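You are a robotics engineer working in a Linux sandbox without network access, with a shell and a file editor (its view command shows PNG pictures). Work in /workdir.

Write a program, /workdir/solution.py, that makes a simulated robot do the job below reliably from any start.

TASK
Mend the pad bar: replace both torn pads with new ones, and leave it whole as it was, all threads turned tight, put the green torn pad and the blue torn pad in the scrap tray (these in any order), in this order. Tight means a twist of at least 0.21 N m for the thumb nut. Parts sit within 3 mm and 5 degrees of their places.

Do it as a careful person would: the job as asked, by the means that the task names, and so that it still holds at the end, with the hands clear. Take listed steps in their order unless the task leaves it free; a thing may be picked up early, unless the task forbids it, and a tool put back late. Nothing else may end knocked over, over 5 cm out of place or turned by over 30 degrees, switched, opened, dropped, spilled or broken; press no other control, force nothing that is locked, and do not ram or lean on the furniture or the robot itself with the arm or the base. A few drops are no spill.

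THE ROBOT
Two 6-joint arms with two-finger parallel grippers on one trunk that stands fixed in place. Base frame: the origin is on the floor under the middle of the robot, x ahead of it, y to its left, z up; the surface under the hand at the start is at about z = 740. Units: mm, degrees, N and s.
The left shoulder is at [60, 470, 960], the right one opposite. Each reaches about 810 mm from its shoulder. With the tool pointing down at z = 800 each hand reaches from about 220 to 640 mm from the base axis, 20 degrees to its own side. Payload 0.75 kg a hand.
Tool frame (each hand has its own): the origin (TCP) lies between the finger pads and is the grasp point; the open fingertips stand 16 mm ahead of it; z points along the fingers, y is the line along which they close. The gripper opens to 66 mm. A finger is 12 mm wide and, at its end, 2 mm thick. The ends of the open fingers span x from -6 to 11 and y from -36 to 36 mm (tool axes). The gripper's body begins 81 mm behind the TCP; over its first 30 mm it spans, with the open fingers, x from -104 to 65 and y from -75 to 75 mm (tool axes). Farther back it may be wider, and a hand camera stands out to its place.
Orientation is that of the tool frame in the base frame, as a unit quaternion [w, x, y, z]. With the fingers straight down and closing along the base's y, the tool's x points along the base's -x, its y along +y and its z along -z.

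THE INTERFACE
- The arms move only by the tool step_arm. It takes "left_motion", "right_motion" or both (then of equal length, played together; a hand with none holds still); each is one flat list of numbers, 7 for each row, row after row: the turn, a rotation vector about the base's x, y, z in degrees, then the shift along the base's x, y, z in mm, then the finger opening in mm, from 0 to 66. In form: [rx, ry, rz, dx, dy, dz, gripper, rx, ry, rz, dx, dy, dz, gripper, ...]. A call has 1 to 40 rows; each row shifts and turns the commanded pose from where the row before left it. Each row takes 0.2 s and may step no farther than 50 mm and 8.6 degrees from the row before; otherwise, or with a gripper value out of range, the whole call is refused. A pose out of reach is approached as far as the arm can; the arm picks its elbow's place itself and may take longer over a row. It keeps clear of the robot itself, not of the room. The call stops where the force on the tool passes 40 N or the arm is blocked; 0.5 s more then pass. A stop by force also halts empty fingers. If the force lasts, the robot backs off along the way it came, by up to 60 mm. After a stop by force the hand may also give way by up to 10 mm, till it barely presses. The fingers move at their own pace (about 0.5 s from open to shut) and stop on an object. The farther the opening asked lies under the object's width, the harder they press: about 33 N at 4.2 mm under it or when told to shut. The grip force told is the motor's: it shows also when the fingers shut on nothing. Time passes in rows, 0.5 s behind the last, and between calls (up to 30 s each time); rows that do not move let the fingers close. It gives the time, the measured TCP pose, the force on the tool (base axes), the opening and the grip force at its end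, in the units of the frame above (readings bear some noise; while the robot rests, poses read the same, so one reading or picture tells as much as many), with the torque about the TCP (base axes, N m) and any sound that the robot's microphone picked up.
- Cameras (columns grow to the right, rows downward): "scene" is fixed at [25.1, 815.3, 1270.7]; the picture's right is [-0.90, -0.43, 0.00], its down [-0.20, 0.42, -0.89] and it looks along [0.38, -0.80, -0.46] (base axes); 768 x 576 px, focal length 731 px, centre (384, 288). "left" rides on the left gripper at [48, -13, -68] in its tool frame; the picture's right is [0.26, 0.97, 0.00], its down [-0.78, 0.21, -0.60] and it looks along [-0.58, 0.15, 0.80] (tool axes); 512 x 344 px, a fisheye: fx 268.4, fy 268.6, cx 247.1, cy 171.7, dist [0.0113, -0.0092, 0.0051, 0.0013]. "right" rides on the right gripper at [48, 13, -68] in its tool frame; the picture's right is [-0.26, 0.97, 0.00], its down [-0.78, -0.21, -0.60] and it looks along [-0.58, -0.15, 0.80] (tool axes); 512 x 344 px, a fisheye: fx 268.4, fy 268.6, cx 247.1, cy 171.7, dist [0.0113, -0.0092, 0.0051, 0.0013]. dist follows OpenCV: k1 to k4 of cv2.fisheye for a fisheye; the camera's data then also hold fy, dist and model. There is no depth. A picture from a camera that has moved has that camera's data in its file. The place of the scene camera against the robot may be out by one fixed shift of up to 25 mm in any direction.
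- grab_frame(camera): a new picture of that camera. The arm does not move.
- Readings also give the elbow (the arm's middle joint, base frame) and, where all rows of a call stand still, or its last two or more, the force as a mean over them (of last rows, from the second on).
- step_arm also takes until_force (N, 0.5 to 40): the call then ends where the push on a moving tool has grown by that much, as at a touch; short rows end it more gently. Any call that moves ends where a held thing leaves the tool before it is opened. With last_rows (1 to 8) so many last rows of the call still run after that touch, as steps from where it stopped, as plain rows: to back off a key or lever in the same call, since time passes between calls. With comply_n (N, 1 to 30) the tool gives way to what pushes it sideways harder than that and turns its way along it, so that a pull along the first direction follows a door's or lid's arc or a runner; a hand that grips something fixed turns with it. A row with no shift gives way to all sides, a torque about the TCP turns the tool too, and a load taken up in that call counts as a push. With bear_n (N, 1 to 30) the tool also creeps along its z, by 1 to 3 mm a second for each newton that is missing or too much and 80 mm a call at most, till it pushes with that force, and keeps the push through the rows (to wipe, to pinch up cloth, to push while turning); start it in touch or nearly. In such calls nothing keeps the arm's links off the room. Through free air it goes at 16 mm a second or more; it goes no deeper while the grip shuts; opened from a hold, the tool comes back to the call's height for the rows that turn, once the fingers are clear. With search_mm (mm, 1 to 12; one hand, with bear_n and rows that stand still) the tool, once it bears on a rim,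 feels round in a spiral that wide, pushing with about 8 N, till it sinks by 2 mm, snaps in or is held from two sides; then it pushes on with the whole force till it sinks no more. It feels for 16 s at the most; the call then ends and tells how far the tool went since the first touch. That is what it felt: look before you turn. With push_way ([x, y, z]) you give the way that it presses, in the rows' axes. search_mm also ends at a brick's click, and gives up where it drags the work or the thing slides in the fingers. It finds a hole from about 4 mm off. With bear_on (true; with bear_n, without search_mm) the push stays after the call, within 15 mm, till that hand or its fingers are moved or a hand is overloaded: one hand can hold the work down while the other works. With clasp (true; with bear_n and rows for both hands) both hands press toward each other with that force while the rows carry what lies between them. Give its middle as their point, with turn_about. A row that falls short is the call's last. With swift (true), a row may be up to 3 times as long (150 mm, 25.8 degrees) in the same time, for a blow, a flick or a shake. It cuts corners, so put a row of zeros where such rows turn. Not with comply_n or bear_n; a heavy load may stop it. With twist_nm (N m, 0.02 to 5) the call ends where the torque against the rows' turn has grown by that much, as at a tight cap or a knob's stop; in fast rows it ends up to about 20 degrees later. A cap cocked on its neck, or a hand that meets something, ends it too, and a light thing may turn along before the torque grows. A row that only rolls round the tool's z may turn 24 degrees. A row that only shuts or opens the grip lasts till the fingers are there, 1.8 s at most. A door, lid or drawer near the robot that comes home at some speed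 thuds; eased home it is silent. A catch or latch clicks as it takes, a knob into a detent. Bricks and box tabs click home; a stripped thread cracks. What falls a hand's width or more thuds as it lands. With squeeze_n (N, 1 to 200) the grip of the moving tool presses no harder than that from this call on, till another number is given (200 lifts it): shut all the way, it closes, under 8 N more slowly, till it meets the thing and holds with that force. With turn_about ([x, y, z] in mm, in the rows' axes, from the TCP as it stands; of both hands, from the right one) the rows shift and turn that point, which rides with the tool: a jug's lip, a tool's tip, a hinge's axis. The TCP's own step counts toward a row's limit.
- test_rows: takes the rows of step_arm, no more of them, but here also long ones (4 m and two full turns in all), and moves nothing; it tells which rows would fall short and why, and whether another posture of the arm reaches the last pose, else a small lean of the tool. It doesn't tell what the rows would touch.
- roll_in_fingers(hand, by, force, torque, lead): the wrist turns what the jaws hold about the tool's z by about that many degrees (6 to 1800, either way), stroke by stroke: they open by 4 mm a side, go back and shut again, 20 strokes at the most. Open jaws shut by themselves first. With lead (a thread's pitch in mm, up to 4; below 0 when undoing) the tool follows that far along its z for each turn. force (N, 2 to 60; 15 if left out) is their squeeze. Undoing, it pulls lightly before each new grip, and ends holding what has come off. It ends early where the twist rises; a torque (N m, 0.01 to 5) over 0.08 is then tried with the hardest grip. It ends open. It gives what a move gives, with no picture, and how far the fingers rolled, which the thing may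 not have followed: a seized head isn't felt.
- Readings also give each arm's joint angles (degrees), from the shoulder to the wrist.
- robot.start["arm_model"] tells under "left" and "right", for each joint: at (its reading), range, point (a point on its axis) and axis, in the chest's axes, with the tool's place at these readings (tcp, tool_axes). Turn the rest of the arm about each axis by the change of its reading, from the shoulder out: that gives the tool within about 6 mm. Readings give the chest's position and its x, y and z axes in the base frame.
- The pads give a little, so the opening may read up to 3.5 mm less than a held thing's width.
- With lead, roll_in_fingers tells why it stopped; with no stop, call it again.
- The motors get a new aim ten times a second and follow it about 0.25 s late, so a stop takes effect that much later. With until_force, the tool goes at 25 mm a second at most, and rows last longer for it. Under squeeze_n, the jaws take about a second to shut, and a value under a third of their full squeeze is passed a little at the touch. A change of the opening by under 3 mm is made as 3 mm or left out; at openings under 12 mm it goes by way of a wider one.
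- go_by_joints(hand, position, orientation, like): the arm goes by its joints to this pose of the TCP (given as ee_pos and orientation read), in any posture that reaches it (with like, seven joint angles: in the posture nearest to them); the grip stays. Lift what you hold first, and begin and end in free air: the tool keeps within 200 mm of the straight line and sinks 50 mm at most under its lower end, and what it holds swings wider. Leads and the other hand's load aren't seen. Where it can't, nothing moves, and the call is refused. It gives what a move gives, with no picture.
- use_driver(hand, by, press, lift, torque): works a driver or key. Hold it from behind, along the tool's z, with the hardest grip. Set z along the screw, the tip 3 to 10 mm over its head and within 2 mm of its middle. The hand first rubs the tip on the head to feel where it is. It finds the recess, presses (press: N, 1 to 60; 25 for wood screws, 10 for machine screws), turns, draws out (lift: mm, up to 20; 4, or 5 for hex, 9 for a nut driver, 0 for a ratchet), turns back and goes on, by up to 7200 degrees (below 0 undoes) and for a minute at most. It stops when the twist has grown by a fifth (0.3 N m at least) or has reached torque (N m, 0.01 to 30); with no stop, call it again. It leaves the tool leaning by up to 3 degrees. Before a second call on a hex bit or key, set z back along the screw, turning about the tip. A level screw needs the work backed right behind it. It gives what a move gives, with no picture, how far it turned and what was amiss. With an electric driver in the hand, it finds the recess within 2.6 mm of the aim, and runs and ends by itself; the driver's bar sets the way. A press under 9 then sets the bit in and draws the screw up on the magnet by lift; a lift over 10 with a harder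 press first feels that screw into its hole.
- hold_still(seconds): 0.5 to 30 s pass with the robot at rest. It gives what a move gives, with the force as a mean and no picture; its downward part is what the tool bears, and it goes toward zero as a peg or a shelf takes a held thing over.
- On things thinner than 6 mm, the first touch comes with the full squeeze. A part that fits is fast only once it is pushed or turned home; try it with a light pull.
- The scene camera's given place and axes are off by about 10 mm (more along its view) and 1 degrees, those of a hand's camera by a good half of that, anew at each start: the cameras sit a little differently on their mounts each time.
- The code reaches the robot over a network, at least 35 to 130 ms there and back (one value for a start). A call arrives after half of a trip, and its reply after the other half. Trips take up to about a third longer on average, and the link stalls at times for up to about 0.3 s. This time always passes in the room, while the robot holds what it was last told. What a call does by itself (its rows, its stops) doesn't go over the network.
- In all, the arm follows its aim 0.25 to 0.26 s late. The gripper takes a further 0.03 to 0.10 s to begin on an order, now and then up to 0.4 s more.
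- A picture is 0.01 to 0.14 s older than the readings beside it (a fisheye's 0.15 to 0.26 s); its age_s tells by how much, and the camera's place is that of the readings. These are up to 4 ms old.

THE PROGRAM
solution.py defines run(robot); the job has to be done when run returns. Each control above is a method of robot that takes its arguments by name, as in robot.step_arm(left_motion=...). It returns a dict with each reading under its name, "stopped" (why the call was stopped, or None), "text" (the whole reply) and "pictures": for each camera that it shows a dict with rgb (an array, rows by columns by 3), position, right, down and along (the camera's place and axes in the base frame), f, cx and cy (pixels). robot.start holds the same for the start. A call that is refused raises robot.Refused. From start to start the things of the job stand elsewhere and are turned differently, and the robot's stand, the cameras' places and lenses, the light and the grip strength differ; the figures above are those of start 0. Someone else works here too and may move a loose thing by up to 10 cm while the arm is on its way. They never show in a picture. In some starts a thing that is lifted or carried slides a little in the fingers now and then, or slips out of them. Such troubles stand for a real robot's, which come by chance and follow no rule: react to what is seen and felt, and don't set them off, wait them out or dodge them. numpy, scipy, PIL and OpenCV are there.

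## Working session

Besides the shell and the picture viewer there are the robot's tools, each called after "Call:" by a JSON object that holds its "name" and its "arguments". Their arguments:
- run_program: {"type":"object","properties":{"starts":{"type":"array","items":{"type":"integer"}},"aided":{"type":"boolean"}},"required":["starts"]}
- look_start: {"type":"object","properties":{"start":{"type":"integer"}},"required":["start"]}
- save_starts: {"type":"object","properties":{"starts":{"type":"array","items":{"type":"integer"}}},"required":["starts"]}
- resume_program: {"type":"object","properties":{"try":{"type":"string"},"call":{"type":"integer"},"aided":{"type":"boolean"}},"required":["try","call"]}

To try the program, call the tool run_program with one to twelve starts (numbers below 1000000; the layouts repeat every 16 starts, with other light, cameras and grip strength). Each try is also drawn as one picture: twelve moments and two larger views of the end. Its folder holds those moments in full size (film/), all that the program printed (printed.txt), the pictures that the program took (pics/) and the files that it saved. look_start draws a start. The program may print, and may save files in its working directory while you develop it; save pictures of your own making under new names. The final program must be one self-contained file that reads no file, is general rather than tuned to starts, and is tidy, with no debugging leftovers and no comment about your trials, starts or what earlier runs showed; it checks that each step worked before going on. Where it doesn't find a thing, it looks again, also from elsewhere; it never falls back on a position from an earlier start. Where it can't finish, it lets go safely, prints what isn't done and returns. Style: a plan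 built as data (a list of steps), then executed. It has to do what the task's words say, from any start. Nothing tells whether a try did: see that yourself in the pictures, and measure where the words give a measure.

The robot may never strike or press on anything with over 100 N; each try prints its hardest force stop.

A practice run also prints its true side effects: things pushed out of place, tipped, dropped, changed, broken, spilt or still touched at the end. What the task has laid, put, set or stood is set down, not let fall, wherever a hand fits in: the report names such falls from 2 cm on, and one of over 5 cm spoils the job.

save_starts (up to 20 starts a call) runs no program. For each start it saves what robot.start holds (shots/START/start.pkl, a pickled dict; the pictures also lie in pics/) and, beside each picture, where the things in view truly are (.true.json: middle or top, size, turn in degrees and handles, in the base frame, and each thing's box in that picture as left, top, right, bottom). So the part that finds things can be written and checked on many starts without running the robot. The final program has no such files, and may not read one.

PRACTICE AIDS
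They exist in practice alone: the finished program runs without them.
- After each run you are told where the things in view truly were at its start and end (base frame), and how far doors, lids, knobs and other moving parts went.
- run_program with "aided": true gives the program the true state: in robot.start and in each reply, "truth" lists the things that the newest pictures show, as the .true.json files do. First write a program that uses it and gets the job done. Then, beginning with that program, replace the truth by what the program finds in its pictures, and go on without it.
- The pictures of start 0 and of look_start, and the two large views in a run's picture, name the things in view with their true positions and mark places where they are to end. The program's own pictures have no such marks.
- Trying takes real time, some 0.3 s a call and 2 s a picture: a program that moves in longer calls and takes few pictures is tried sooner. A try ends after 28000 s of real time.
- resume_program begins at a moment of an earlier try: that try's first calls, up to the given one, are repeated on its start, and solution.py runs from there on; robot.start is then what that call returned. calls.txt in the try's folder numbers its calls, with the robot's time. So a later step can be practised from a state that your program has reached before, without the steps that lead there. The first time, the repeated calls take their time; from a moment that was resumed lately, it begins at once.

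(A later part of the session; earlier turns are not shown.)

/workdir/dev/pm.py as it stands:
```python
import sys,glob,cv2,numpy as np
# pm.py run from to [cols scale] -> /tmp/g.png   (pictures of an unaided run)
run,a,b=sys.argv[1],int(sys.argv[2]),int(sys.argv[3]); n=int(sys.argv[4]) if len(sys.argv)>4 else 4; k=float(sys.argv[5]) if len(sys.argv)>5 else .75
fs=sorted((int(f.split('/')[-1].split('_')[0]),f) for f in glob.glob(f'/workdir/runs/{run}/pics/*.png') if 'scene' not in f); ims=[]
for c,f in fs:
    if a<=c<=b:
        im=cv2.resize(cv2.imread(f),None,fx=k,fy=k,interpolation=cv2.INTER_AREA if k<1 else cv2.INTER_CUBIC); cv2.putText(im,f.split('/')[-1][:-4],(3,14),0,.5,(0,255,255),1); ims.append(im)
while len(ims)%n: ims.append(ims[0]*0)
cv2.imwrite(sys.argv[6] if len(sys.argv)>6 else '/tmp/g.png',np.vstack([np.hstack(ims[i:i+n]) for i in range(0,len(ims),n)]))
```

Call:
{"name": "run_program", "arguments": {"starts": [240,241,242,243,244,245,246,247,251,253,254,255]}}

```text
start 240: the program ran to its end; ended at 1389 s after 969 calls; force stops 0; side effects: none; picture: runs/066_start240/film.png
truly, at the start (base frame, mm): silicone pad middle [280.0, 40.0, 763.0], turned 159.0 degrees; silicone pad middle [435.0, 232.0, 783.0], turned -90.0 degrees; silicone pad middle [435.0, 168.0, 783.0], turned -90.0 degrees; silicone pad middle [365.0, -190.0, 763.0], turned 163.0 degrees; clamp plate middle [435.0, 200.0, 776.0], turned -90.0 degrees; steel spacer middle [435.0, 342.0, 792.0], turned -90.0 degrees; steel spacer middle [435.0, 58.0, 792.0], turned -90.0 degrees; thumb nut middle [435.0, 342.0, 813.0], turned -90.0 degrees; thumb nut middle [435.0, 58.0, 813.0], turned -90.0 degrees; torn pad middle [435.0, 296.0, 783.0], turned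 -90.0 degrees; torn pad middle [435.0, 104.0, 783.0], turned -90.0 degrees; scrap tray top [510.0, -125.0, 744.0], turned -90.0 degrees; scrap tray middle [510.0, -125.0, 755.0], turned -90.0 degrees; pad bar leaflet middle [668.0, 259.0, 873.0], turned -86.0 degrees
truly, at the end (base frame, mm): silicone pad middle [435.0, 296.0, 783.0], turned 90.0 degrees; silicone pad middle [435.0, 232.0, 783.0], turned -90.0 degrees; silicone pad middle [435.0, 168.0, 783.0], turned -90.0 degrees; silicone pad middle [435.0, 104.0, 783.0], turned 180.0 degrees; clamp plate middle [435.0, 200.0, 776.0], turned -90.0 degrees; steel spacer middle [435.0, 58.0, 792.0], turned -152.0 degrees; thumb nut middle [435.0, 342.0, 813.0], turned -122.0 degrees; thumb nut middle [435.0, 58.0, 813.0], turned -16.0 degrees; torn pad middle [489.0, -157.0, 767.0], turned -180.0 degrees; torn pad middle [510.0, -92.0, 767.0], turned -120.0 degrees; scrap tray top [510.0, -125.0, 744.0], turned -90.0 degrees; scrap tray middle [510.0, -125.0, 755.0], turned -90.0 degrees; pad bar leaflet middle [668.0, 259.0, 873.0], turned -86.0 degrees
The pad bar is mended and the torn pads are in the scrap tray.

start 241: the program ran to its end; ended at 1377 s after 977 calls; force stops 0; side effects: none; picture: runs/066_start241/film.png
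truly, at the start (base frame, mm): silicone pad middle [594.0, 130.0, 763.0], turned 72.0 degrees; silicone pad middle [485.0, 232.0, 783.0], turned -90.0 degrees; silicone pad middle [485.0, 168.0, 783.0], turned -90.0 degrees; silicone pad middle [407.0, 136.0, 763.0], turned 85.0 degrees; clamp plate middle [485.0, 200.0, 776.0], turned -90.0 degrees; steel spacer middle [485.0, 342.0, 792.0], turned -90.0 degrees; steel spacer middle [485.0, 58.0, 792.0], turned -90.0 degrees; thumb nut middle [485.0, 342.0, 813.0], turned -90.0 degrees; thumb nut middle [485.0, 58.0, 813.0], turned -90.0 degrees; torn pad middle [485.0, 296.0, 783.0], turned -90.0 degrees; torn pad middle [485.0, 104.0, 783.0], turned -90.0 degrees; scrap tray top [422.0, -204.0, 744.0], turned -149.0 degrees; scrap tray middle [422.0, -204.0, 755.0], turned -149.0 degrees
truly, at the end (base frame, mm): silicone pad middle [485.0, 232.0, 783.0], turned -90.0 degrees; silicone pad middle [485.0, 168.0, 783.0], turned -90.0 degrees; silicone pad middle [485.0, 103.0, 783.0], turned 90.0 degrees; clamp plate middle [485.0, 200.0, 776.0], turned -90.0 degrees; steel spacer middle [485.0, 58.0, 792.0], turned 59.0 degrees; thumb nut middle [485.0, 342.0, 813.0], turned 5.0 degrees; thumb nut middle [485.0, 58.0, 813.0], turned 134.0 degrees; torn pad middle [467.0, -189.0, 767.0], turned -149.0 degrees; torn pad middle [418.0, -218.0, 767.0], turned -59.0 degrees; scrap tray top [423.0, -204.0, 744.0], turned -149.0 degrees; scrap tray middle [423.0, -204.0, 755.0], turned -149.0 degrees
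The pad bar is mended and the torn pads are in the scrap tray.

start 242: the program ran to its end; ended at 1511 s after 1052 calls; force stops 0; side effects: none; picture: runs/066_start242/film.png
truly, at the start (base frame, mm): silicone pad middle [377.0, 39.0, 763.0], turned -57.0 degrees; silicone pad middle [485.0, 82.0, 783.0], turned -90.0 degrees; silicone pad middle [485.0, 18.0, 783.0], turned -90.0 degrees; silicone pad middle [315.0, -82.0, 763.0], turned -107.0 degrees; clamp plate middle [485.0, 50.0, 776.0], turned -90.0 degrees; steel spacer middle [485.0, 192.0, 792.0], turned -90.0 degrees; steel spacer middle [485.0, -92.0, 792.0], turned -90.0 degrees; thumb nut middle [485.0, 192.0, 813.0], turned -90.0 degrees; thumb nut middle [485.0, -92.0, 813.0], turned -90.0 degrees; torn pad middle [485.0, 146.0, 783.0], turned -90.0 degrees; torn pad middle [485.0, -46.0, 783.0], turned -90.0 degrees; scrap tray top [452.0, -359.0, 744.0], turned -96.0 degrees; scrap tray middle [452.0, -359.0, 755.0], turned -96.0 degrees; pad bar leaflet middle [678.0, 56.0, 873.0], turned -80.0 degrees
truly, at the end (base frame, mm): silicone pad middle [486.0, 146.0, 783.0], turned -90.0 degrees; silicone pad middle [485.0, 82.0, 783.0], turned -90.0 degrees; silicone pad middle [485.0, 18.0, 783.0], turned -90.0 degrees; silicone pad middle [485.0, -46.0, 783.0], turned 0.0 degrees; clamp plate middle [485.0, 49.0, 776.0], turned -90.0 degrees; steel spacer middle [485.0, 191.0, 792.0], turned -157.0 degrees; steel spacer middle [484.0, -92.0, 792.0], turned 128.0 degrees; thumb nut middle [485.0, 192.0, 813.0], turned -87.0 degrees; thumb nut middle [485.0, -92.0, 813.0], turned 117.0 degrees; torn pad middle [470.0, -326.0, 767.0], turned -155.0 degrees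; torn pad middle [464.0, -391.0, 767.0], turned -21.0 degrees; scrap tray top [457.0, -358.0, 744.0], turned -95.0 degrees; scrap tray middle [457.0, -358.0, 755.0], turned -95.0 degrees
screw right nut: the right arm stopped: the held thing left the tool
The pad bar is mended and the torn pads are in the scrap tray.

start 243: the program ran to its end; ended at 1862 s after 1233 calls; force stops 0; side effects: none; picture: runs/066_start243/film.png
truly, at the start (base frame, mm): silicone pad middle [418.0, -76.0, 763.0], turned -32.0 degrees; silicone pad middle [485.0, 232.0, 783.0], turned -90.0 degrees; silicone pad middle [485.0, 168.0, 783.0], turned -90.0 degrees; silicone pad middle [440.0, -233.0, 763.0], turned 130.0 degrees; clamp plate middle [485.0, 200.0, 776.0], turned -90.0 degrees; steel spacer middle [485.0, 342.0, 792.0], turned -90.0 degrees; steel spacer middle [485.0, 58.0, 792.0], turned -90.0 degrees; thumb nut middle [485.0, 342.0, 813.0], turned -90.0 degrees; thumb nut middle [485.0, 58.0, 813.0], turned -90.0 degrees; torn pad middle [485.0, 296.0, 783.0], turned -90.0 degrees; torn pad middle [485.0, 104.0, 783.0], turned -90.0 degrees; scrap tray top [560.0, -125.0, 744.0], turned -90.0 degrees; pad bar leaflet middle [690.0, 264.0, 873.0], turned -88.0 degrees; scrap tray middle [560.0, -125.0, 755.0], turned -90.0 degrees
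truly, at the end (base frame, mm): silicone pad middle [485.0, 296.0, 783.0], turned -90.0 degrees; silicone pad middle [485.0, 232.0, 783.0], turned -90.0 degrees; silicone pad middle [485.0, 168.0, 783.0], turned -90.0 degrees; silicone pad middle [485.0, 103.0, 783.0], turned 90.0 degrees; clamp plate middle [484.0, 200.0, 776.0], turned -90.0 degrees; steel spacer middle [486.0, 341.0, 792.0], turned -151.0 degrees; steel spacer middle [484.0, 57.0, 792.0], turned -91.0 degrees; thumb nut middle [485.0, 342.0, 813.0], turned -4.0 degrees; thumb nut middle [485.0, 58.0, 813.0], turned -105.0 degrees; torn pad middle [540.0, -157.0, 767.0], turned -179.0 degrees; torn pad middle [562.0, -91.0, 767.0], turned -119.0 degrees; scrap tray top [560.0, -125.0, 744.0], turned -90.0 degrees; pad bar leaflet middle [690.0, 264.0, 873.0], turned -88.0 degrees; scrap tray middle [560.0, -125.0, 755.0], turned -90.0 degrees
unscrew right nut: the fingers do not get round the right nut
The pad bar is mended and the torn pads are in the scrap tray.

start 244: the program ran to its end; ended at 1357 s after 954 calls; force stops 0; side effects: none; picture: runs/066_start244/film.png
truly, at the start (base frame, mm): silicone pad middle [329.0, -62.0, 763.0], turned 80.0 degrees; silicone pad middle [435.0, 82.0, 783.0], turned -90.0 degrees; silicone pad middle [435.0, 18.0, 783.0], turned -90.0 degrees; silicone pad middle [555.0, -112.0, 763.0], turned -47.0 degrees; clamp plate middle [435.0, 50.0, 776.0], turned -90.0 degrees; steel spacer middle [435.0, 192.0, 792.0], turned -90.0 degrees; steel spacer middle [435.0, -92.0, 792.0], turned -90.0 degrees; thumb nut middle [435.0, 192.0, 813.0], turned -90.0 degrees; thumb nut middle [435.0, -92.0, 813.0], turned -90.0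 degrees; torn pad middle [435.0, 146.0, 783.0], turned -90.0 degrees; torn pad middle [435.0, -46.0, 783.0], turned -90.0 degrees; scrap tray top [418.0, -342.0, 744.0], turned 105.0 degrees; scrap tray middle [418.0, -342.0, 755.0], turned 105.0 degrees; pad bar leaflet middle [650.0, 185.0, 873.0], turned -73.0 degrees
truly, at the end (base frame, mm): silicone pad middle [436.0, 146.0, 783.0], turned 90.0 degrees; silicone pad middle [435.0, 82.0, 783.0], turned -90.0 degrees; silicone pad middle [435.0, 18.0, 783.0], turned -90.0 degrees; silicone pad middle [435.0, -46.0, 783.0], turned 0.0 degrees; clamp plate middle [435.0, 49.0, 776.0], turned -90.0 degrees; steel spacer middle [435.0, 192.0, 792.0], turned -91.0 degrees; steel spacer middle [434.0, -92.0, 792.0], turned -93.0 degrees; thumb nut middle [435.0, 192.0, 813.0], turned -81.0 degrees; thumb nut middle [435.0, -92.0, 813.0], turned -56.0 degrees; torn pad middle [432.0, -304.0, 767.0], turned -164.0 degrees; torn pad middle [437.0, -372.0, 767.0], turned -120.0 degrees; scrap tray top [418.0, -342.0, 744.0], turned 105.0 degrees; scrap tray middle [418.0, -342.0, 755.0], turned 105.0 degrees
fit new green pad: the fingers do not get round the new green pad
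The pad bar is mended and the torn pads are in the scrap tray.

start 245: the program ran to its end; ended at 1388 s after 971 calls; force stops 0; side effects: none; picture: runs/066_start245/film.png
truly, at the start (base frame, mm): silicone pad middle [339.0, 184.0, 763.0], turned -72.0 degrees; silicone pad middle [435.0, 132.0, 783.0], turned -90.0 degrees; silicone pad middle [435.0, 68.0, 783.0], turned -90.0 degrees; silicone pad middle [310.0, -348.0, 763.0], turned -50.0 degrees; clamp plate middle [435.0, 100.0, 776.0], turned -90.0 degrees; steel spacer middle [435.0, 242.0, 792.0], turned -90.0 degrees; steel spacer middle [435.0, -42.0, 792.0], turned -90.0 degrees; thumb nut middle [435.0, 242.0, 813.0], turned -90.0 degrees; thumb nut middle [435.0, -42.0, 813.0], turned -90.0 degrees; torn pad middle [435.0, 196.0, 783.0], turned -90.0 degrees; torn pad middle [435.0, 4.0, 783.0], turned -90.0 degrees; scrap tray top [510.0, -225.0, 744.0], turned -90.0 degrees; scrap tray middle [510.0, -225.0, 755.0], turned -90.0 degrees; pad bar leaflet middle [606.0, 173.0, 873.0], turned -92.0 degrees
truly, at the end (base frame, mm): silicone pad middle [435.0, 196.0, 783.0], turned -90.0 degrees; silicone pad middle [435.0, 132.0, 783.0], turned -90.0 degrees; silicone pad middle [435.0, 68.0, 783.0], turned -90.0 degrees; silicone pad middle [435.0, 4.0, 783.0], turned -180.0 degrees; clamp plate middle [434.0, 100.0, 776.0], turned -90.0 degrees; steel spacer middle [435.0, -42.0, 792.0], turned -60.0 degrees; thumb nut middle [435.0, -42.0, 813.0], turned 178.0 degrees; torn pad middle [501.0, -256.0, 767.0], turned -150.0 degrees; scrap tray middle [511.0, -225.0, 755.0], turned -90.0 degrees; pad bar leaflet middle [606.0, 173.0, 873.0], turned -92.0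 degrees
The pad bar is mended and the torn pads are in the scrap tray.

start 246: the program ran to its end; ended at 1457 s after 989 calls; force stops 0; side effects: none; picture: runs/066_start246/film.png
truly, at the start (base frame, mm): silicone pad middle [230.0, -100.0, 763.0], turned 135.0 degrees; silicone pad middle [335.0, 182.0, 783.0], turned -90.0 degrees; silicone pad middle [335.0, 118.0, 783.0], turned -90.0 degrees; silicone pad middle [439.0, 152.0, 763.0], turned -63.0 degrees; clamp plate middle [335.0, 150.0, 776.0], turned -90.0 degrees; steel spacer middle [335.0, 292.0, 792.0], turned -90.0 degrees; steel spacer middle [335.0, 8.0, 792.0], turned -90.0 degrees; thumb nut middle [335.0, 292.0, 813.0], turned -90.0 degrees; thumb nut middle [335.0, 8.0, 813.0], turned -90.0 degrees; torn pad middle [335.0, 246.0, 783.0], turned -90.0 degrees; torn pad middle [335.0, 54.0, 783.0], turned -90.0 degrees; scrap tray top [326.0, -260.0, 744.0], turned -157.0 degrees; pad bar leaflet middle [597.0, 158.0, 873.0], turned -88.0 degrees; scrap tray middle [326.0, -260.0, 755.0], turned -157.0 degrees
truly, at the end (base frame, mm): silicone pad middle [335.0, 246.0, 783.0], turned 90.0 degrees; silicone pad middle [335.0, 182.0, 783.0], turned -90.0 degrees; silicone pad middle [335.0, 118.0, 783.0], turned -90.0 degrees; silicone pad middle [335.0, 54.0, 783.0], turned 0.0 degrees; clamp plate middle [335.0, 151.0, 776.0], turned -90.0 degrees; steel spacer middle [335.0, 292.0, 792.0], turned -151.0 degrees; steel spacer middle [335.0, 8.0, 792.0], turned -55.0 degrees; thumb nut middle [335.0, 292.0, 813.0], turned -120.0 degrees; thumb nut middle [335.0, 8.0, 813.0], turned -1.0 degrees; torn pad middle [365.0, -231.0, 767.0], turned 38.0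 degrees; torn pad middle [320.0, -262.0, 767.0], turned -51.0 degrees; scrap tray top [329.0, -258.0, 744.0], turned -157.0 degrees; scrap tray middle [329.0, -258.0, 755.0], turned -157.0 degrees; pad bar leaflet middle [597.0, 158.0, 873.0], turned -88.0 degrees
scrap torn blue pad: the torn blue pad is not where it was
The pad bar is mended and the torn pads are in the scrap tray.

start 247: the program ran to its end; ended at 1454 s after 1003 calls; force stops 0; side effects: none; picture: runs/066_start247/film.png
truly, at the start (base frame, mm): silicone pad middle [329.0, -267.0, 763.0], turned 145.0 degrees; silicone pad middle [385.0, 182.0, 783.0], turned -90.0 degrees; silicone pad middle [385.0, 118.0, 783.0], turned -90.0 degrees; silicone pad middle [303.0, 79.0, 763.0], turned -158.0 degrees; clamp plate middle [385.0, 150.0, 776.0], turned -90.0 degrees; steel spacer middle [385.0, 292.0, 792.0], turned -90.0 degrees; steel spacer middle [385.0, 8.0, 792.0], turned -90.0 degrees; thumb nut middle [385.0, 292.0, 813.0], turned -90.0 degrees; thumb nut middle [385.0, 8.0, 813.0], turned -90.0 degrees; torn pad middle [385.0, 246.0, 783.0], turned -90.0 degrees; torn pad middle [385.0, 54.0, 783.0], turned -90.0 degrees; scrap tray top [460.0, -175.0, 744.0], turned -90.0 degrees; scrap tray middle [460.0, -175.0, 755.0], turned -90.0 degrees; pad bar leaflet middle [595.0, 259.0, 873.0], turned -87.0 degrees
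truly, at the end (base frame, mm): silicone pad middle [385.0, 246.0, 783.0], turned 90.0 degrees; silicone pad middle [385.0, 182.0, 783.0], turned -90.0 degrees; silicone pad middle [385.0, 118.0, 783.0], turned -90.0 degrees; silicone pad middle [385.0, 54.0, 783.0], turned 90.0 degrees; clamp plate middle [384.0, 150.0, 776.0], turned -90.0 degrees; steel spacer middle [385.0, 291.0, 792.0], turned -92.0 degrees; steel spacer middle [384.0, 8.0, 792.0], turned 119.0 degrees; thumb nut middle [385.0, 292.0, 813.0], turned -178.0 degrees; thumb nut middle [385.0, 8.0, 813.0], turned -62.0 degrees; torn pad middle [471.0, -207.0, 767.0], turned -149.0 degrees; torn pad middle [450.0, -140.0, 767.0], turned -120.0 degrees; scrap tray top [460.0, -175.0, 744.0], turned -90.0 degrees; scrap tray middle [460.0, -175.0, 755.0], turned -90.0 degrees; pad bar leaflet middle [595.0, 259.0, 873.0], turned -87.0 degrees
fit new green pad: the new green pad is not where it was
The pad bar is mended and the torn pads are in the scrap tray.

start 251: the program ran to its end; ended at 1396 s after 916 calls; force stops 0; side effects: none; picture: runs/066_start251/film.png
truly, at the start (base frame, mm): silicone pad middle [297.0, -62.0, 763.0], turned 155.0 degrees; silicone pad middle [385.0, 132.0, 783.0], turned -90.0 degrees; silicone pad middle [385.0, 68.0, 783.0], turned -90.0 degrees; silicone pad middle [256.0, -304.0, 763.0], turned -79.0 degrees; clamp plate middle [385.0, 100.0, 776.0], turned -90.0 degrees; steel spacer middle [385.0, 242.0, 792.0], turned -90.0 degrees; steel spacer middle [385.0, -42.0, 792.0], turned -90.0 degrees; thumb nut middle [385.0, 242.0, 813.0], turned -90.0 degrees; thumb nut middle [385.0, -42.0, 813.0], turned -90.0 degrees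; torn pad middle [385.0, 196.0, 783.0], turned -90.0 degrees; torn pad middle [385.0, 4.0, 783.0], turned -90.0 degrees; scrap tray top [460.0, -225.0, 744.0], turned -90.0 degrees; pad bar leaflet middle [541.0, 173.0, 873.0], turned -90.0 degrees; scrap tray middle [460.0, -225.0, 755.0], turned -90.0 degrees
truly, at the end (base frame, mm): silicone pad middle [385.0, 195.0, 783.0], turned 90.0 degrees; silicone pad middle [385.0, 132.0, 783.0], turned -90.0 degrees; silicone pad middle [385.0, 68.0, 783.0], turned -90.0 degrees; silicone pad middle [384.0, 3.0, 783.0], turned -180.0 degrees; clamp plate middle [385.0, 99.0, 776.0], turned -90.0 degrees; steel spacer middle [385.0, 241.0, 792.0], turned -151.0 degrees; steel spacer middle [385.0, -41.0, 792.0], turned -27.0 degrees; thumb nut middle [385.0, 242.0, 813.0], turned -8.0 degrees; thumb nut middle [385.0, -42.0, 813.0], turned 59.0 degrees; torn pad middle [449.0, -259.0, 767.0], turned -150.0 degrees; torn pad middle [471.0, -192.0, 767.0], turned -30.0 degrees; scrap tray top [461.0, -225.0, 744.0], turned -90.0 degrees; scrap tray middle [461.0, -225.0, 755.0], turned -90.0 degrees; pad bar leaflet middle [541.0, 173.0, 873.0], turned -90.0 degrees
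The pad bar is mended and the torn pads are in the scrap tray.

start 253: the program ran to its end; ended at 1829 s after 1173 calls; force stops 0; side effects: none; picture: runs/066_start253/film.png
truly, at the start (base frame, mm): silicone pad middle [591.0, -150.0, 763.0], turned 9.0 degrees; silicone pad middle [485.0, 132.0, 783.0], turned -90.0 degrees; silicone pad middle [485.0, 68.0, 783.0], turned -90.0 degrees; silicone pad middle [367.0, 29.0, 763.0], turned 52.0 degrees; clamp plate middle [485.0, 100.0, 776.0], turned -90.0 degrees; steel spacer middle [485.0, 242.0, 792.0], turned -90.0 degrees; steel spacer middle [485.0, -42.0, 792.0], turned -90.0 degrees; thumb nut middle [485.0, 242.0, 813.0], turned -90.0 degrees; thumb nut middle [485.0, -42.0, 813.0], turned -90.0 degrees; torn pad middle [485.0, 196.0, 783.0], turned -90.0 degrees; torn pad middle [485.0, 4.0, 783.0], turned -90.0 degrees; scrap tray top [445.0, -329.0, 744.0], turned 136.0 degrees; scrap tray middle [445.0, -329.0, 755.0], turned 136.0 degrees
truly, at the end (base frame, mm): silicone pad middle [485.0, 196.0, 783.0], turned 0.0 degrees; silicone pad middle [485.0, 132.0, 783.0], turned -90.0 degrees; silicone pad middle [485.0, 68.0, 783.0], turned -90.0 degrees; silicone pad middle [485.0, 3.0, 783.0], turned 90.0 degrees; clamp plate middle [484.0, 100.0, 776.0], turned -90.0 degrees; steel spacer middle [485.0, 242.0, 792.0], turned -121.0 degrees; steel spacer middle [485.0, -42.0, 792.0], turned -1.0 degrees; thumb nut middle [485.0, 242.0, 813.0], turned -18.0 degrees; thumb nut middle [485.0, -42.0, 813.0], turned -75.0 degrees; torn pad middle [477.0, -344.0, 767.0], turned -164.0 degrees; torn pad middle [423.0, -291.0, 767.0], turned -119.0 degrees; scrap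 tray middle [445.0, -329.0, 755.0], turned 136.0 degrees
The pad bar is mended and the torn pads are in the scrap tray.

start 254: the program ran to its end; ended at 1498 s after 984 calls; force stops 0; side effects: none; picture: runs/066_start254/film.png
truly, at the start (base frame, mm): silicone pad middle [280.0, 6.0, 763.0], turned 115.0 degrees; silicone pad middle [435.0, 132.0, 783.0], turned -90.0 degrees; silicone pad middle [435.0, 68.0, 783.0], turned -90.0 degrees; silicone pad middle [367.0, -260.0, 763.0], turned -136.0 degrees; clamp plate middle [435.0, 100.0, 776.0], turned -90.0 degrees; steel spacer middle [435.0, 242.0, 792.0], turned -90.0 degrees; steel spacer middle [435.0, -42.0, 792.0], turned -90.0 degrees; thumb nut middle [435.0, 242.0, 813.0], turned -90.0 degrees; thumb nut middle [435.0, -42.0, 813.0], turned -90.0 degrees; torn pad middle [435.0, 196.0, 783.0], turned -90.0 degrees; torn pad middle [435.0, 4.0, 783.0], turned -90.0 degrees; scrap tray top [510.0, -225.0, 744.0], turned -90.0 degrees; scrap tray middle [510.0, -225.0, 755.0], turned -90.0 degrees
truly, at the end (base frame, mm): silicone pad middle [435.0, 196.0, 783.0], turned 90.0 degrees; silicone pad middle [435.0, 132.0, 783.0], turned -90.0 degrees; silicone pad middle [435.0, 68.0, 783.0], turned -90.0 degrees; silicone pad middle [436.0, 4.0, 783.0], turned 180.0 degrees; clamp plate middle [435.0, 101.0, 776.0], turned -90.0 degrees; steel spacer middle [436.0, 242.0, 792.0], turned -151.0 degrees; steel spacer middle [434.0, -42.0, 792.0], turned -180.0 degrees; thumb nut middle [435.0, 242.0, 813.0], turned -29.0 degrees; thumb nut middle [435.0, -42.0, 813.0], turned -8.0 degrees; torn pad middle [500.0, -257.0, 767.0], turned -60.0 degrees; torn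 pad middle [500.0, -181.0, 767.0], turned -15.0 degrees; scrap tray top [510.0, -225.0, 744.0], turned -90.0 degrees; scrap tray middle [510.0, -225.0, 755.0], turned -90.0 degrees
fit right nut: the right nut is not where it was
The pad bar is mended and the torn pads are in the scrap tray.

start 255: the program ran to its end; ended at 1367 s after 975 calls; force stops 0; side effects: none; picture: runs/066_start255/film.png
truly, at the start (base frame, mm): silicone pad middle [253.0, -99.0, 763.0], turned -2.0 degrees; silicone pad middle [385.0, 132.0, 783.0], turned -90.0 degrees; silicone pad middle [385.0, 68.0, 783.0], turned -90.0 degrees; silicone pad middle [298.0, 130.0, 763.0], turned -94.0 degrees; clamp plate middle [385.0, 100.0, 776.0], turned -90.0 degrees; steel spacer middle [385.0, 242.0, 792.0], turned -90.0 degrees; steel spacer middle [385.0, -42.0, 792.0], turned -90.0 degrees; thumb nut middle [385.0, 242.0, 813.0], turned -90.0 degrees; thumb nut middle [385.0, -42.0, 813.0], turned -90.0 degrees; torn pad middle [385.0, 196.0, 783.0], turned -90.0 degrees; torn pad middle [385.0, 4.0, 783.0], turned -90.0 degrees; scrap tray top [460.0, -225.0, 744.0], turned -90.0 degrees; scrap tray middle [460.0, -225.0, 755.0], turned -90.0 degrees; pad bar leaflet middle [602.0, 115.0, 873.0], turned -81.0 degrees
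truly, at the end (base frame, mm): silicone pad middle [385.0, 196.0, 783.0], turned 0.0 degrees; silicone pad middle [385.0, 132.0, 783.0], turned -90.0 degrees; silicone pad middle [385.0, 68.0, 783.0], turned -90.0 degrees; silicone pad middle [386.0, 3.0, 783.0], turned -180.0 degrees; clamp plate middle [385.0, 100.0, 776.0], turned -90.0 degrees; steel spacer middle [386.0, 242.0, 792.0], turned -151.0 degrees; steel spacer middle [384.0, -42.0, 792.0], turned -48.0 degrees; thumb nut middle [385.0, 242.0, 813.0], turned -5.0 degrees; thumb nut middle [385.0, -42.0, 813.0], turned 46.0 degrees; torn pad middle [452.0, -257.0, 767.0], turned 30.0 degrees; torn pad middle [475.0, -189.0, 767.0], turned -30.0 degrees; scrap tray top [463.0, -225.0, 744.0], turned -90.0 degrees; scrap tray middle [463.0, -225.0, 755.0], turned -90.0 degrees
The pad bar is mended and the torn pads are in the scrap tray.
```

```bash
cd /workdir && python3 - <<'E'
import glob,cv2,json,numpy as np
rows=[]
for s,sy in ((240,(435,342)),(241,(485,342)),(245,(435,242))):
    fs=sorted((int(f.split('/')[-1].split('_')[0]),f) for f in glob.glob(f'/workdir/runs/066_start{s}/pics/*.png') if 'scene' not in f)
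    ns=[n for n,_ in fs]; gaps=[i for i in range(len(ns)-1) if ns[i+1]-ns[i]>50]
    i=gaps[-2]   # the long stretch in which the left nut is done up
    pick=[fs[i-3],fs[i-1],fs[i+1],fs[gaps[-1]+1],fs[-2],fs[-1]]
    ims=[]
    for n,f in pick:
        im=cv2.resize(cv2.imread(f),None,fx=.6,fy=.6,interpolation=cv2.INTER_AREA); cv2.putText(im,f'{s}: '+f.split('/')[-1][:-4],(3,14),0,.5,(0,255,255),1); ims.append(im)
    rows.append(np.hstack(ims))
cv2.imwrite('/tmp/g.png',np.vstack(rows))
E
python3 dev/pm.py 066_start243 190 240 5 0.5 /tmp/g2.png; python3 dev/pm.py 066_start244 380 450 6 0.5 /tmp/g3.png
```

```text
(no output)
```

View /tmp/g.png

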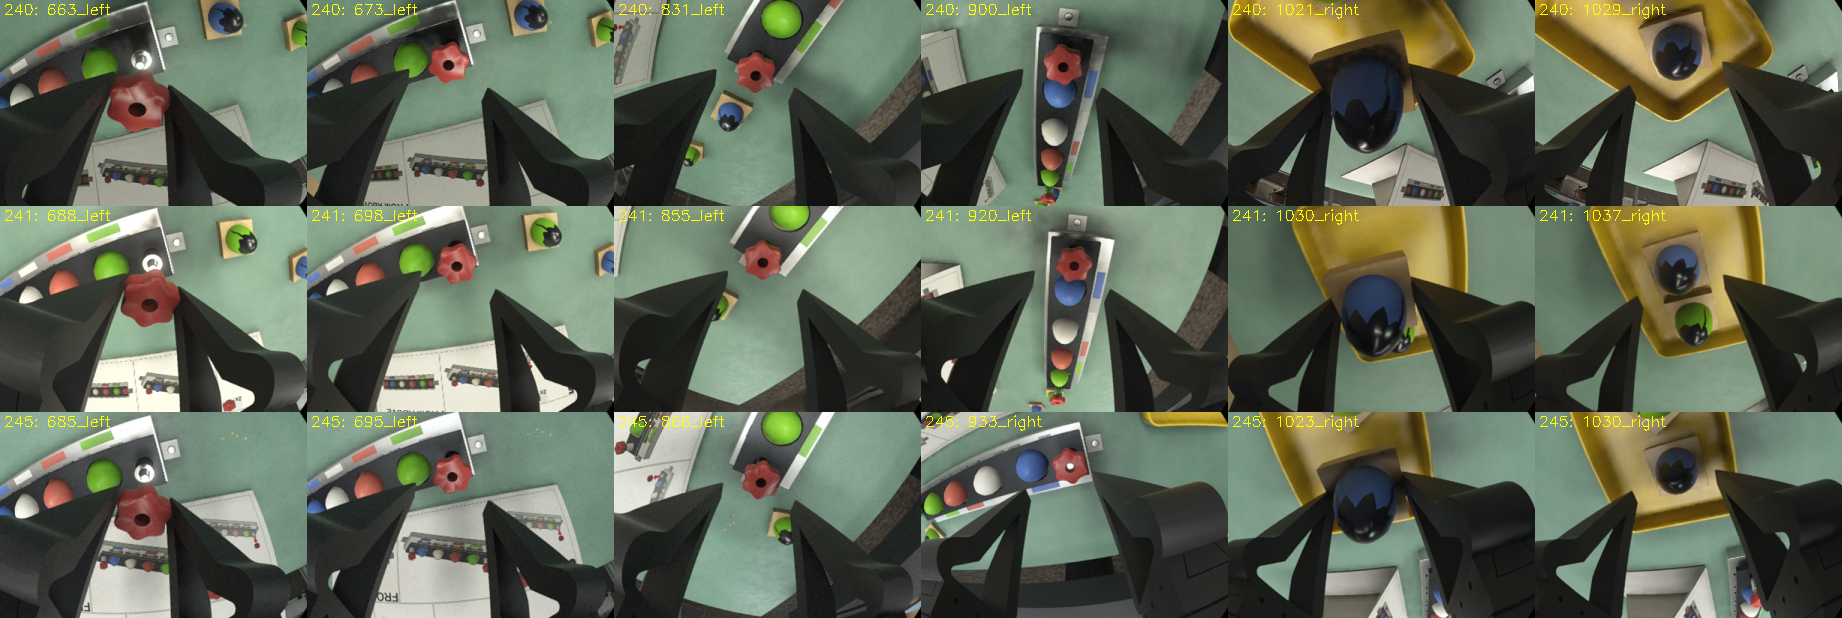

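View /tmp/g2.png

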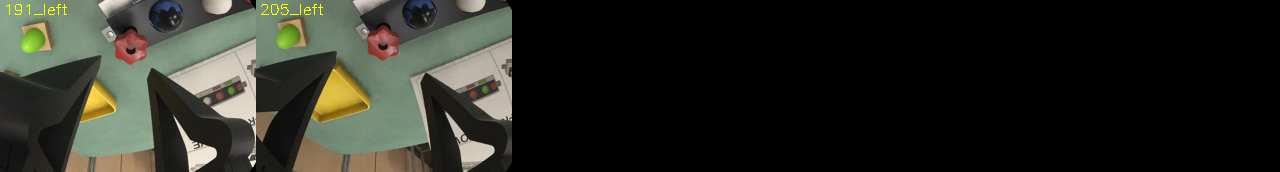

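View /tmp/g3.png

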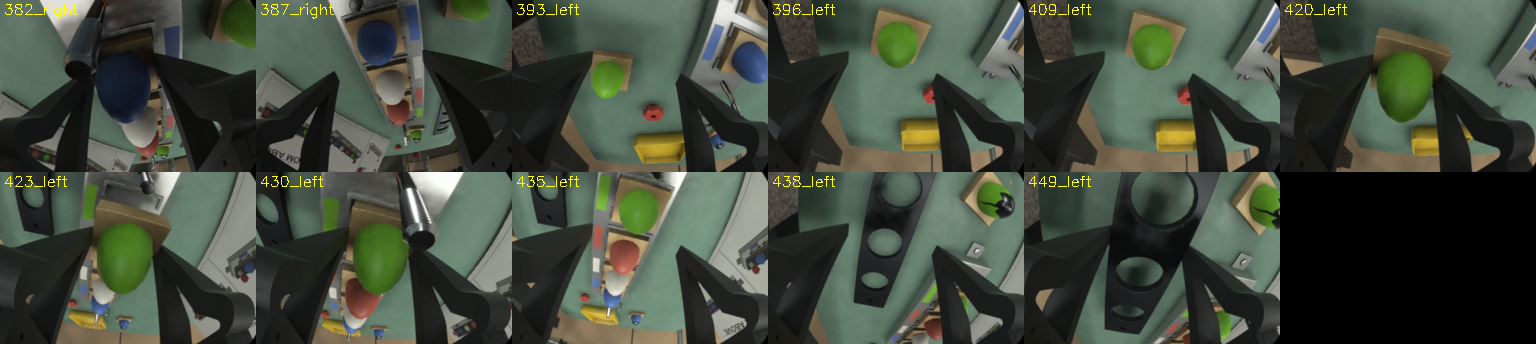

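Call:
{"name": "run_program", "arguments": {"starts": [248,249,250,252]}}

```text
start 248: the program ran to its end; ended at 1785 s after 1213 calls; force stops 0; side effects: none; picture: runs/067_start248/film.png
truly, at the start (base frame, mm): silicone pad middle [401.0, 183.0, 763.0], turned 43.0 degrees; silicone pad middle [535.0, 232.0, 783.0], turned -90.0 degrees; silicone pad middle [535.0, 168.0, 783.0], turned -90.0 degrees; silicone pad middle [476.0, -139.0, 763.0], turned 162.0 degrees; clamp plate middle [535.0, 200.0, 776.0], turned -90.0 degrees; steel spacer middle [535.0, 342.0, 792.0], turned -90.0 degrees; steel spacer middle [535.0, 58.0, 792.0], turned -90.0 degrees; thumb nut middle [535.0, 342.0, 813.0], turned -90.0 degrees; thumb nut middle [535.0, 58.0, 813.0], turned -90.0 degrees; torn pad middle [535.0, 296.0, 783.0], turned -90.0 degrees; torn pad middle [535.0, 104.0, 783.0], turned -90.0 degrees; scrap tray top [610.0, -125.0, 744.0], turned -90.0 degrees; scrap tray middle [610.0, -125.0, 755.0], turned -90.0 degrees
truly, at the end (base frame, mm): silicone pad middle [535.0, 296.0, 783.0], turned -1.0 degrees; silicone pad middle [535.0, 232.0, 783.0], turned -90.0 degrees; silicone pad middle [535.0, 104.0, 783.0], turned -180.0 degrees; clamp plate middle [534.0, 200.0, 776.0], turned -90.0 degrees; steel spacer middle [536.0, 342.0, 792.0], turned -151.0 degrees; steel spacer middle [535.0, 59.0, 792.0], turned -91.0 degrees; thumb nut middle [535.0, 342.0, 813.0], turned 3.0 degrees; thumb nut middle [535.0, 58.0, 813.0], turned -105.0 degrees; torn pad middle [591.0, -156.0, 767.0], turned -180.0 degrees; torn pad middle [624.0, -87.0, 767.0], turned -134.0 degrees
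fit new green pad: no hand can move the new green pad
The pad bar is mended and the torn pads are in the scrap tray.

start 249: the program ran to its end; ended at 1341 s after 973 calls; force stops 0; side effects: none; picture: runs/067_start249/film.png
truly, at the start (base frame, mm): silicone pad middle [284.0, -153.0, 763.0], turned -48.0 degrees; silicone pad middle [385.0, 82.0, 783.0], turned -90.0 degrees; silicone pad middle [385.0, 18.0, 783.0], turned -90.0 degrees; silicone pad middle [512.0, -85.0, 763.0], turned -109.0 degrees; clamp plate middle [385.0, 50.0, 776.0], turned -90.0 degrees; steel spacer middle [385.0, 192.0, 792.0], turned -90.0 degrees; steel spacer middle [385.0, -92.0, 792.0], turned -90.0 degrees; thumb nut middle [385.0, 192.0, 813.0], turned -90.0 degrees; thumb nut middle [385.0, -92.0, 813.0], turned -90.0 degrees; torn pad middle [385.0, 146.0, 783.0], turned -90.0 degrees; torn pad middle [385.0, -46.0, 783.0], turned -90.0 degrees; scrap tray top [460.0, -275.0, 744.0], turned -90.0 degrees; scrap tray middle [460.0, -275.0, 755.0], turned -90.0 degrees; pad bar leaflet middle [663.0, 50.0, 873.0], turned -91.0 degrees
truly, at the end (base frame, mm): silicone pad middle [384.0, 146.0, 783.0], turned -90.0 degrees; silicone pad middle [385.0, 82.0, 783.0], turned -90.0 degrees; silicone pad middle [385.0, 18.0, 783.0], turned -90.0 degrees; silicone pad middle [384.0, -46.0, 783.0], turned 0.0 degrees; clamp plate middle [385.0, 50.0, 776.0], turned -90.0 degrees; steel spacer middle [385.0, 191.0, 792.0], turned -93.0 degrees; steel spacer middle [384.0, -92.0, 792.0], turned 144.0 degrees; thumb nut middle [385.0, 192.0, 813.0], turned -138.0 degrees; thumb nut middle [385.0, -92.0, 813.0], turned 143.0 degrees; torn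 pad middle [451.0, -241.0, 767.0], turned -59.0 degrees; torn pad middle [472.0, -308.0, 767.0], turned -59.0 degrees; scrap tray top [461.0, -275.0, 744.0], turned -90.0 degrees; scrap tray middle [461.0, -275.0, 755.0], turned -90.0 degrees
The pad bar is mended and the torn pads are in the scrap tray.

start 250: the program ran to its end; ended at 1867 s after 1204 calls; force stops 0; side effects: none; picture: runs/067_start250/film.png
truly, at the start (base frame, mm): silicone pad middle [448.0, -95.0, 763.0], turned 129.0 degrees; silicone pad middle [535.0, 182.0, 783.0], turned -90.0 degrees; silicone pad middle [535.0, 118.0, 783.0], turned -90.0 degrees; silicone pad middle [470.0, -235.0, 763.0], turned -51.0 degrees; clamp plate middle [535.0, 150.0, 776.0], turned -90.0 degrees; steel spacer middle [535.0, 292.0, 792.0], turned -90.0 degrees; steel spacer middle [535.0, 8.0, 792.0], turned -90.0 degrees; thumb nut middle [535.0, 292.0, 813.0], turned -90.0 degrees; thumb nut middle [535.0, 8.0, 813.0], turned -90.0 degrees; torn pad middle [535.0, 246.0, 783.0], turned -90.0 degrees; torn pad middle [535.0, 54.0, 783.0], turned -90.0 degrees; scrap tray top [610.0, -175.0, 744.0], turned -90.0 degrees
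truly, at the end (base frame, mm): silicone pad middle [536.0, 245.0, 783.0], turned 90.0 degrees; silicone pad middle [535.0, 182.0, 783.0], turned -90.0 degrees; silicone pad middle [535.0, 118.0, 783.0], turned -90.0 degrees; silicone pad middle [535.0, 53.0, 783.0], turned 0.0 degrees; clamp plate middle [535.0, 150.0, 776.0], turned -90.0 degrees; steel spacer middle [535.0, 293.0, 792.0], turned -122.0 degrees; steel spacer middle [535.0, 7.0, 792.0], turned -80.0 degrees; thumb nut middle [535.0, 292.0, 813.0], turned -53.0 degrees; thumb nut middle [535.0, 8.0, 813.0], turned 134.0 degrees; torn pad middle [590.0, -207.0, 767.0], turned 180.0 degrees; torn pad middle [621.0, -141.0, 767.0], turned -135.0 degrees; scrap tray top [611.0, -175.0, 744.0], turned -90.0 degrees
The pad bar is mended and the torn pads are in the scrap tray.

start 252: the program ran to its end; ended at 1321 s after 942 calls; force stops 0; side effects: none; picture: runs/067_start252/film.png
truly, at the start (base frame, mm): silicone pad middle [255.0, 72.0, 763.0], turned -86.0 degrees; silicone pad middle [385.0, 232.0, 783.0], turned -90.0 degrees; silicone pad middle [385.0, 168.0, 783.0], turned -90.0 degrees; silicone pad middle [354.0, -103.0, 763.0], turned -65.0 degrees; clamp plate middle [385.0, 200.0, 776.0], turned -90.0 degrees; steel spacer middle [385.0, 342.0, 792.0], turned -90.0 degrees; steel spacer middle [385.0, 58.0, 792.0], turned -90.0 degrees; thumb nut middle [385.0, 342.0, 813.0], turned -90.0 degrees; thumb nut middle [385.0, 58.0, 813.0], turned -90.0 degrees; torn pad middle [385.0, 296.0, 783.0], turned -90.0 degrees; torn pad middle [385.0, 104.0, 783.0], turned -90.0 degrees; scrap tray top [460.0, -125.0, 744.0], turned -90.0 degrees; scrap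 tray middle [460.0, -125.0, 755.0], turned -90.0 degrees; pad bar leaflet middle [654.0, 307.0, 873.0], turned -74.0 degrees
truly, at the end (base frame, mm): silicone pad middle [386.0, 296.0, 783.0], turned 180.0 degrees; silicone pad middle [385.0, 232.0, 783.0], turned -90.0 degrees; silicone pad middle [385.0, 168.0, 783.0], turned -90.0 degrees; silicone pad middle [385.0, 104.0, 783.0], turned -180.0 degrees; clamp plate middle [385.0, 201.0, 776.0], turned -90.0 degrees; steel spacer middle [385.0, 58.0, 792.0], turned -92.0 degrees; thumb nut middle [385.0, 342.0, 813.0], turned -116.0 degrees; thumb nut middle [385.0, 58.0, 813.0], turned -17.0 degrees; torn pad middle [450.0, -155.0, 767.0], turned -45.0 degrees; torn pad middle [451.0, -79.0, 767.0], turned -15.0 degrees; scrap tray top [461.0, -124.0, 744.0], turned -90.0 degrees; scrap tray middle [461.0, -124.0, 755.0], turned -90.0 degrees; pad bar leaflet middle [654.0, 307.0, 873.0], turned -74.0 degrees
The pad bar is mended and the torn pads are in the scrap tray.
```

```bash
cd /workdir && python3 - <<'E'
import glob,cv2,json,numpy as np
rows=[]
for s in (248,252):
    fs=sorted((int(f.split('/')[-1].split('_')[0]),f) for f in glob.glob(f'/workdir/runs/067_start{s}/pics/*.png') if 'scene' not in f)
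    ns=[n for n,_ in fs]; gaps=[i for i in range(len(ns)-1) if ns[i+1]-ns[i]>50]
    i=gaps[-2]
    pick=[fs[i-3],fs[i-1],fs[i+1],fs[gaps[-1]+1],fs[-2],fs[-1]]
    ims=[]
    for n,f in pick:
        im=cv2.resize(cv2.imread(f),None,fx=.6,fy=.6,interpolation=cv2.INTER_AREA); cv2.putText(im,f'{s}: '+f.split('/')[-1][:-4],(3,14),0,.5,(0,255,255),1); ims.append(im)
    rows.append(np.hstack(ims))
cv2.imwrite('/tmp/g.png',np.vstack(rows))
E
cmp solution.py runs/067_start252/solution.py && cmp solution.py runs/066_start240/solution.py && echo same; grep -n -i -E 'truth|pickle|open\(|debug|trial|\.note\(|/workdir|start [0-9]' solution.py; grep -n 'print(' solution.py; cat runs/06[67]_*/printed.txt | sort | uniq -c
```

```text
same
1961:            print(f"{' '.join(step)}: {trouble}")
1972:            print("Not done:", ", ".join(" ".join(left) for left in PLAN[done:]))
1974:    print("The pad bar is mended and the torn pads are in the scrap tray.")
     16 The pad bar is mended and the torn pads are in the scrap tray.
      1 fit new green pad: no hand can move the new green pad
      1 fit new green pad: the fingers do not get round the new green pad
      1 fit new green pad: the new green pad is not where it was
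      1 fit right nut: the right nut is not where it was
      1 scrap torn blue pad: the torn blue pad is not where it was
      1 screw right nut: the right arm stopped: the held thing left the tool
      1 unscrew right nut: the fingers do not get round the right nut
```

View /tmp/g.png

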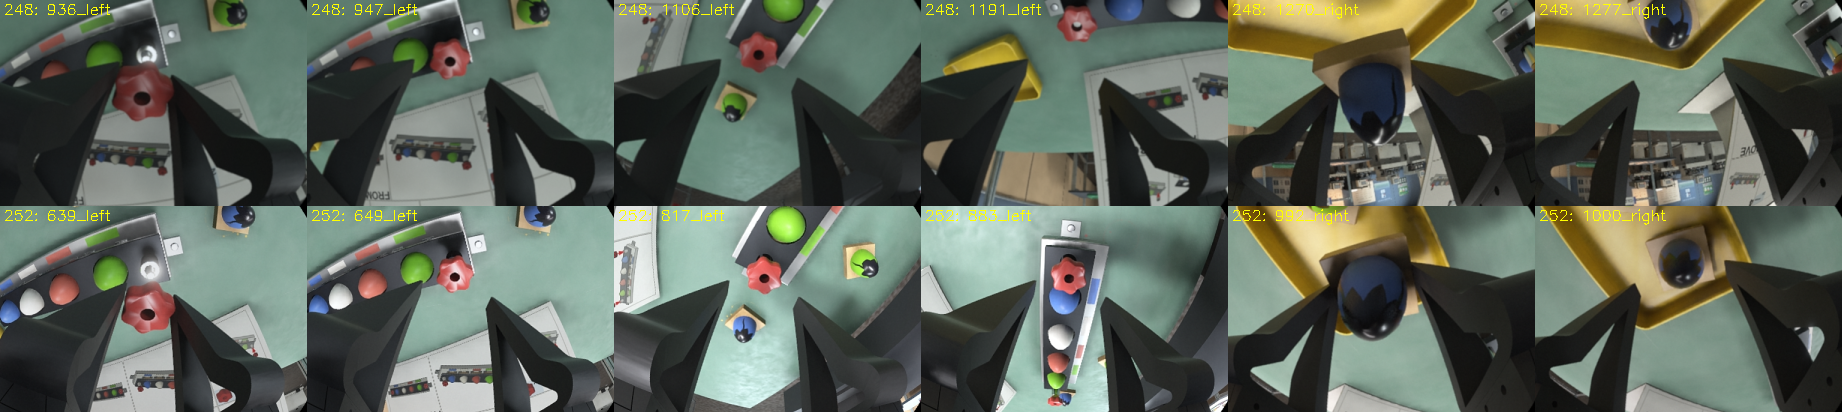

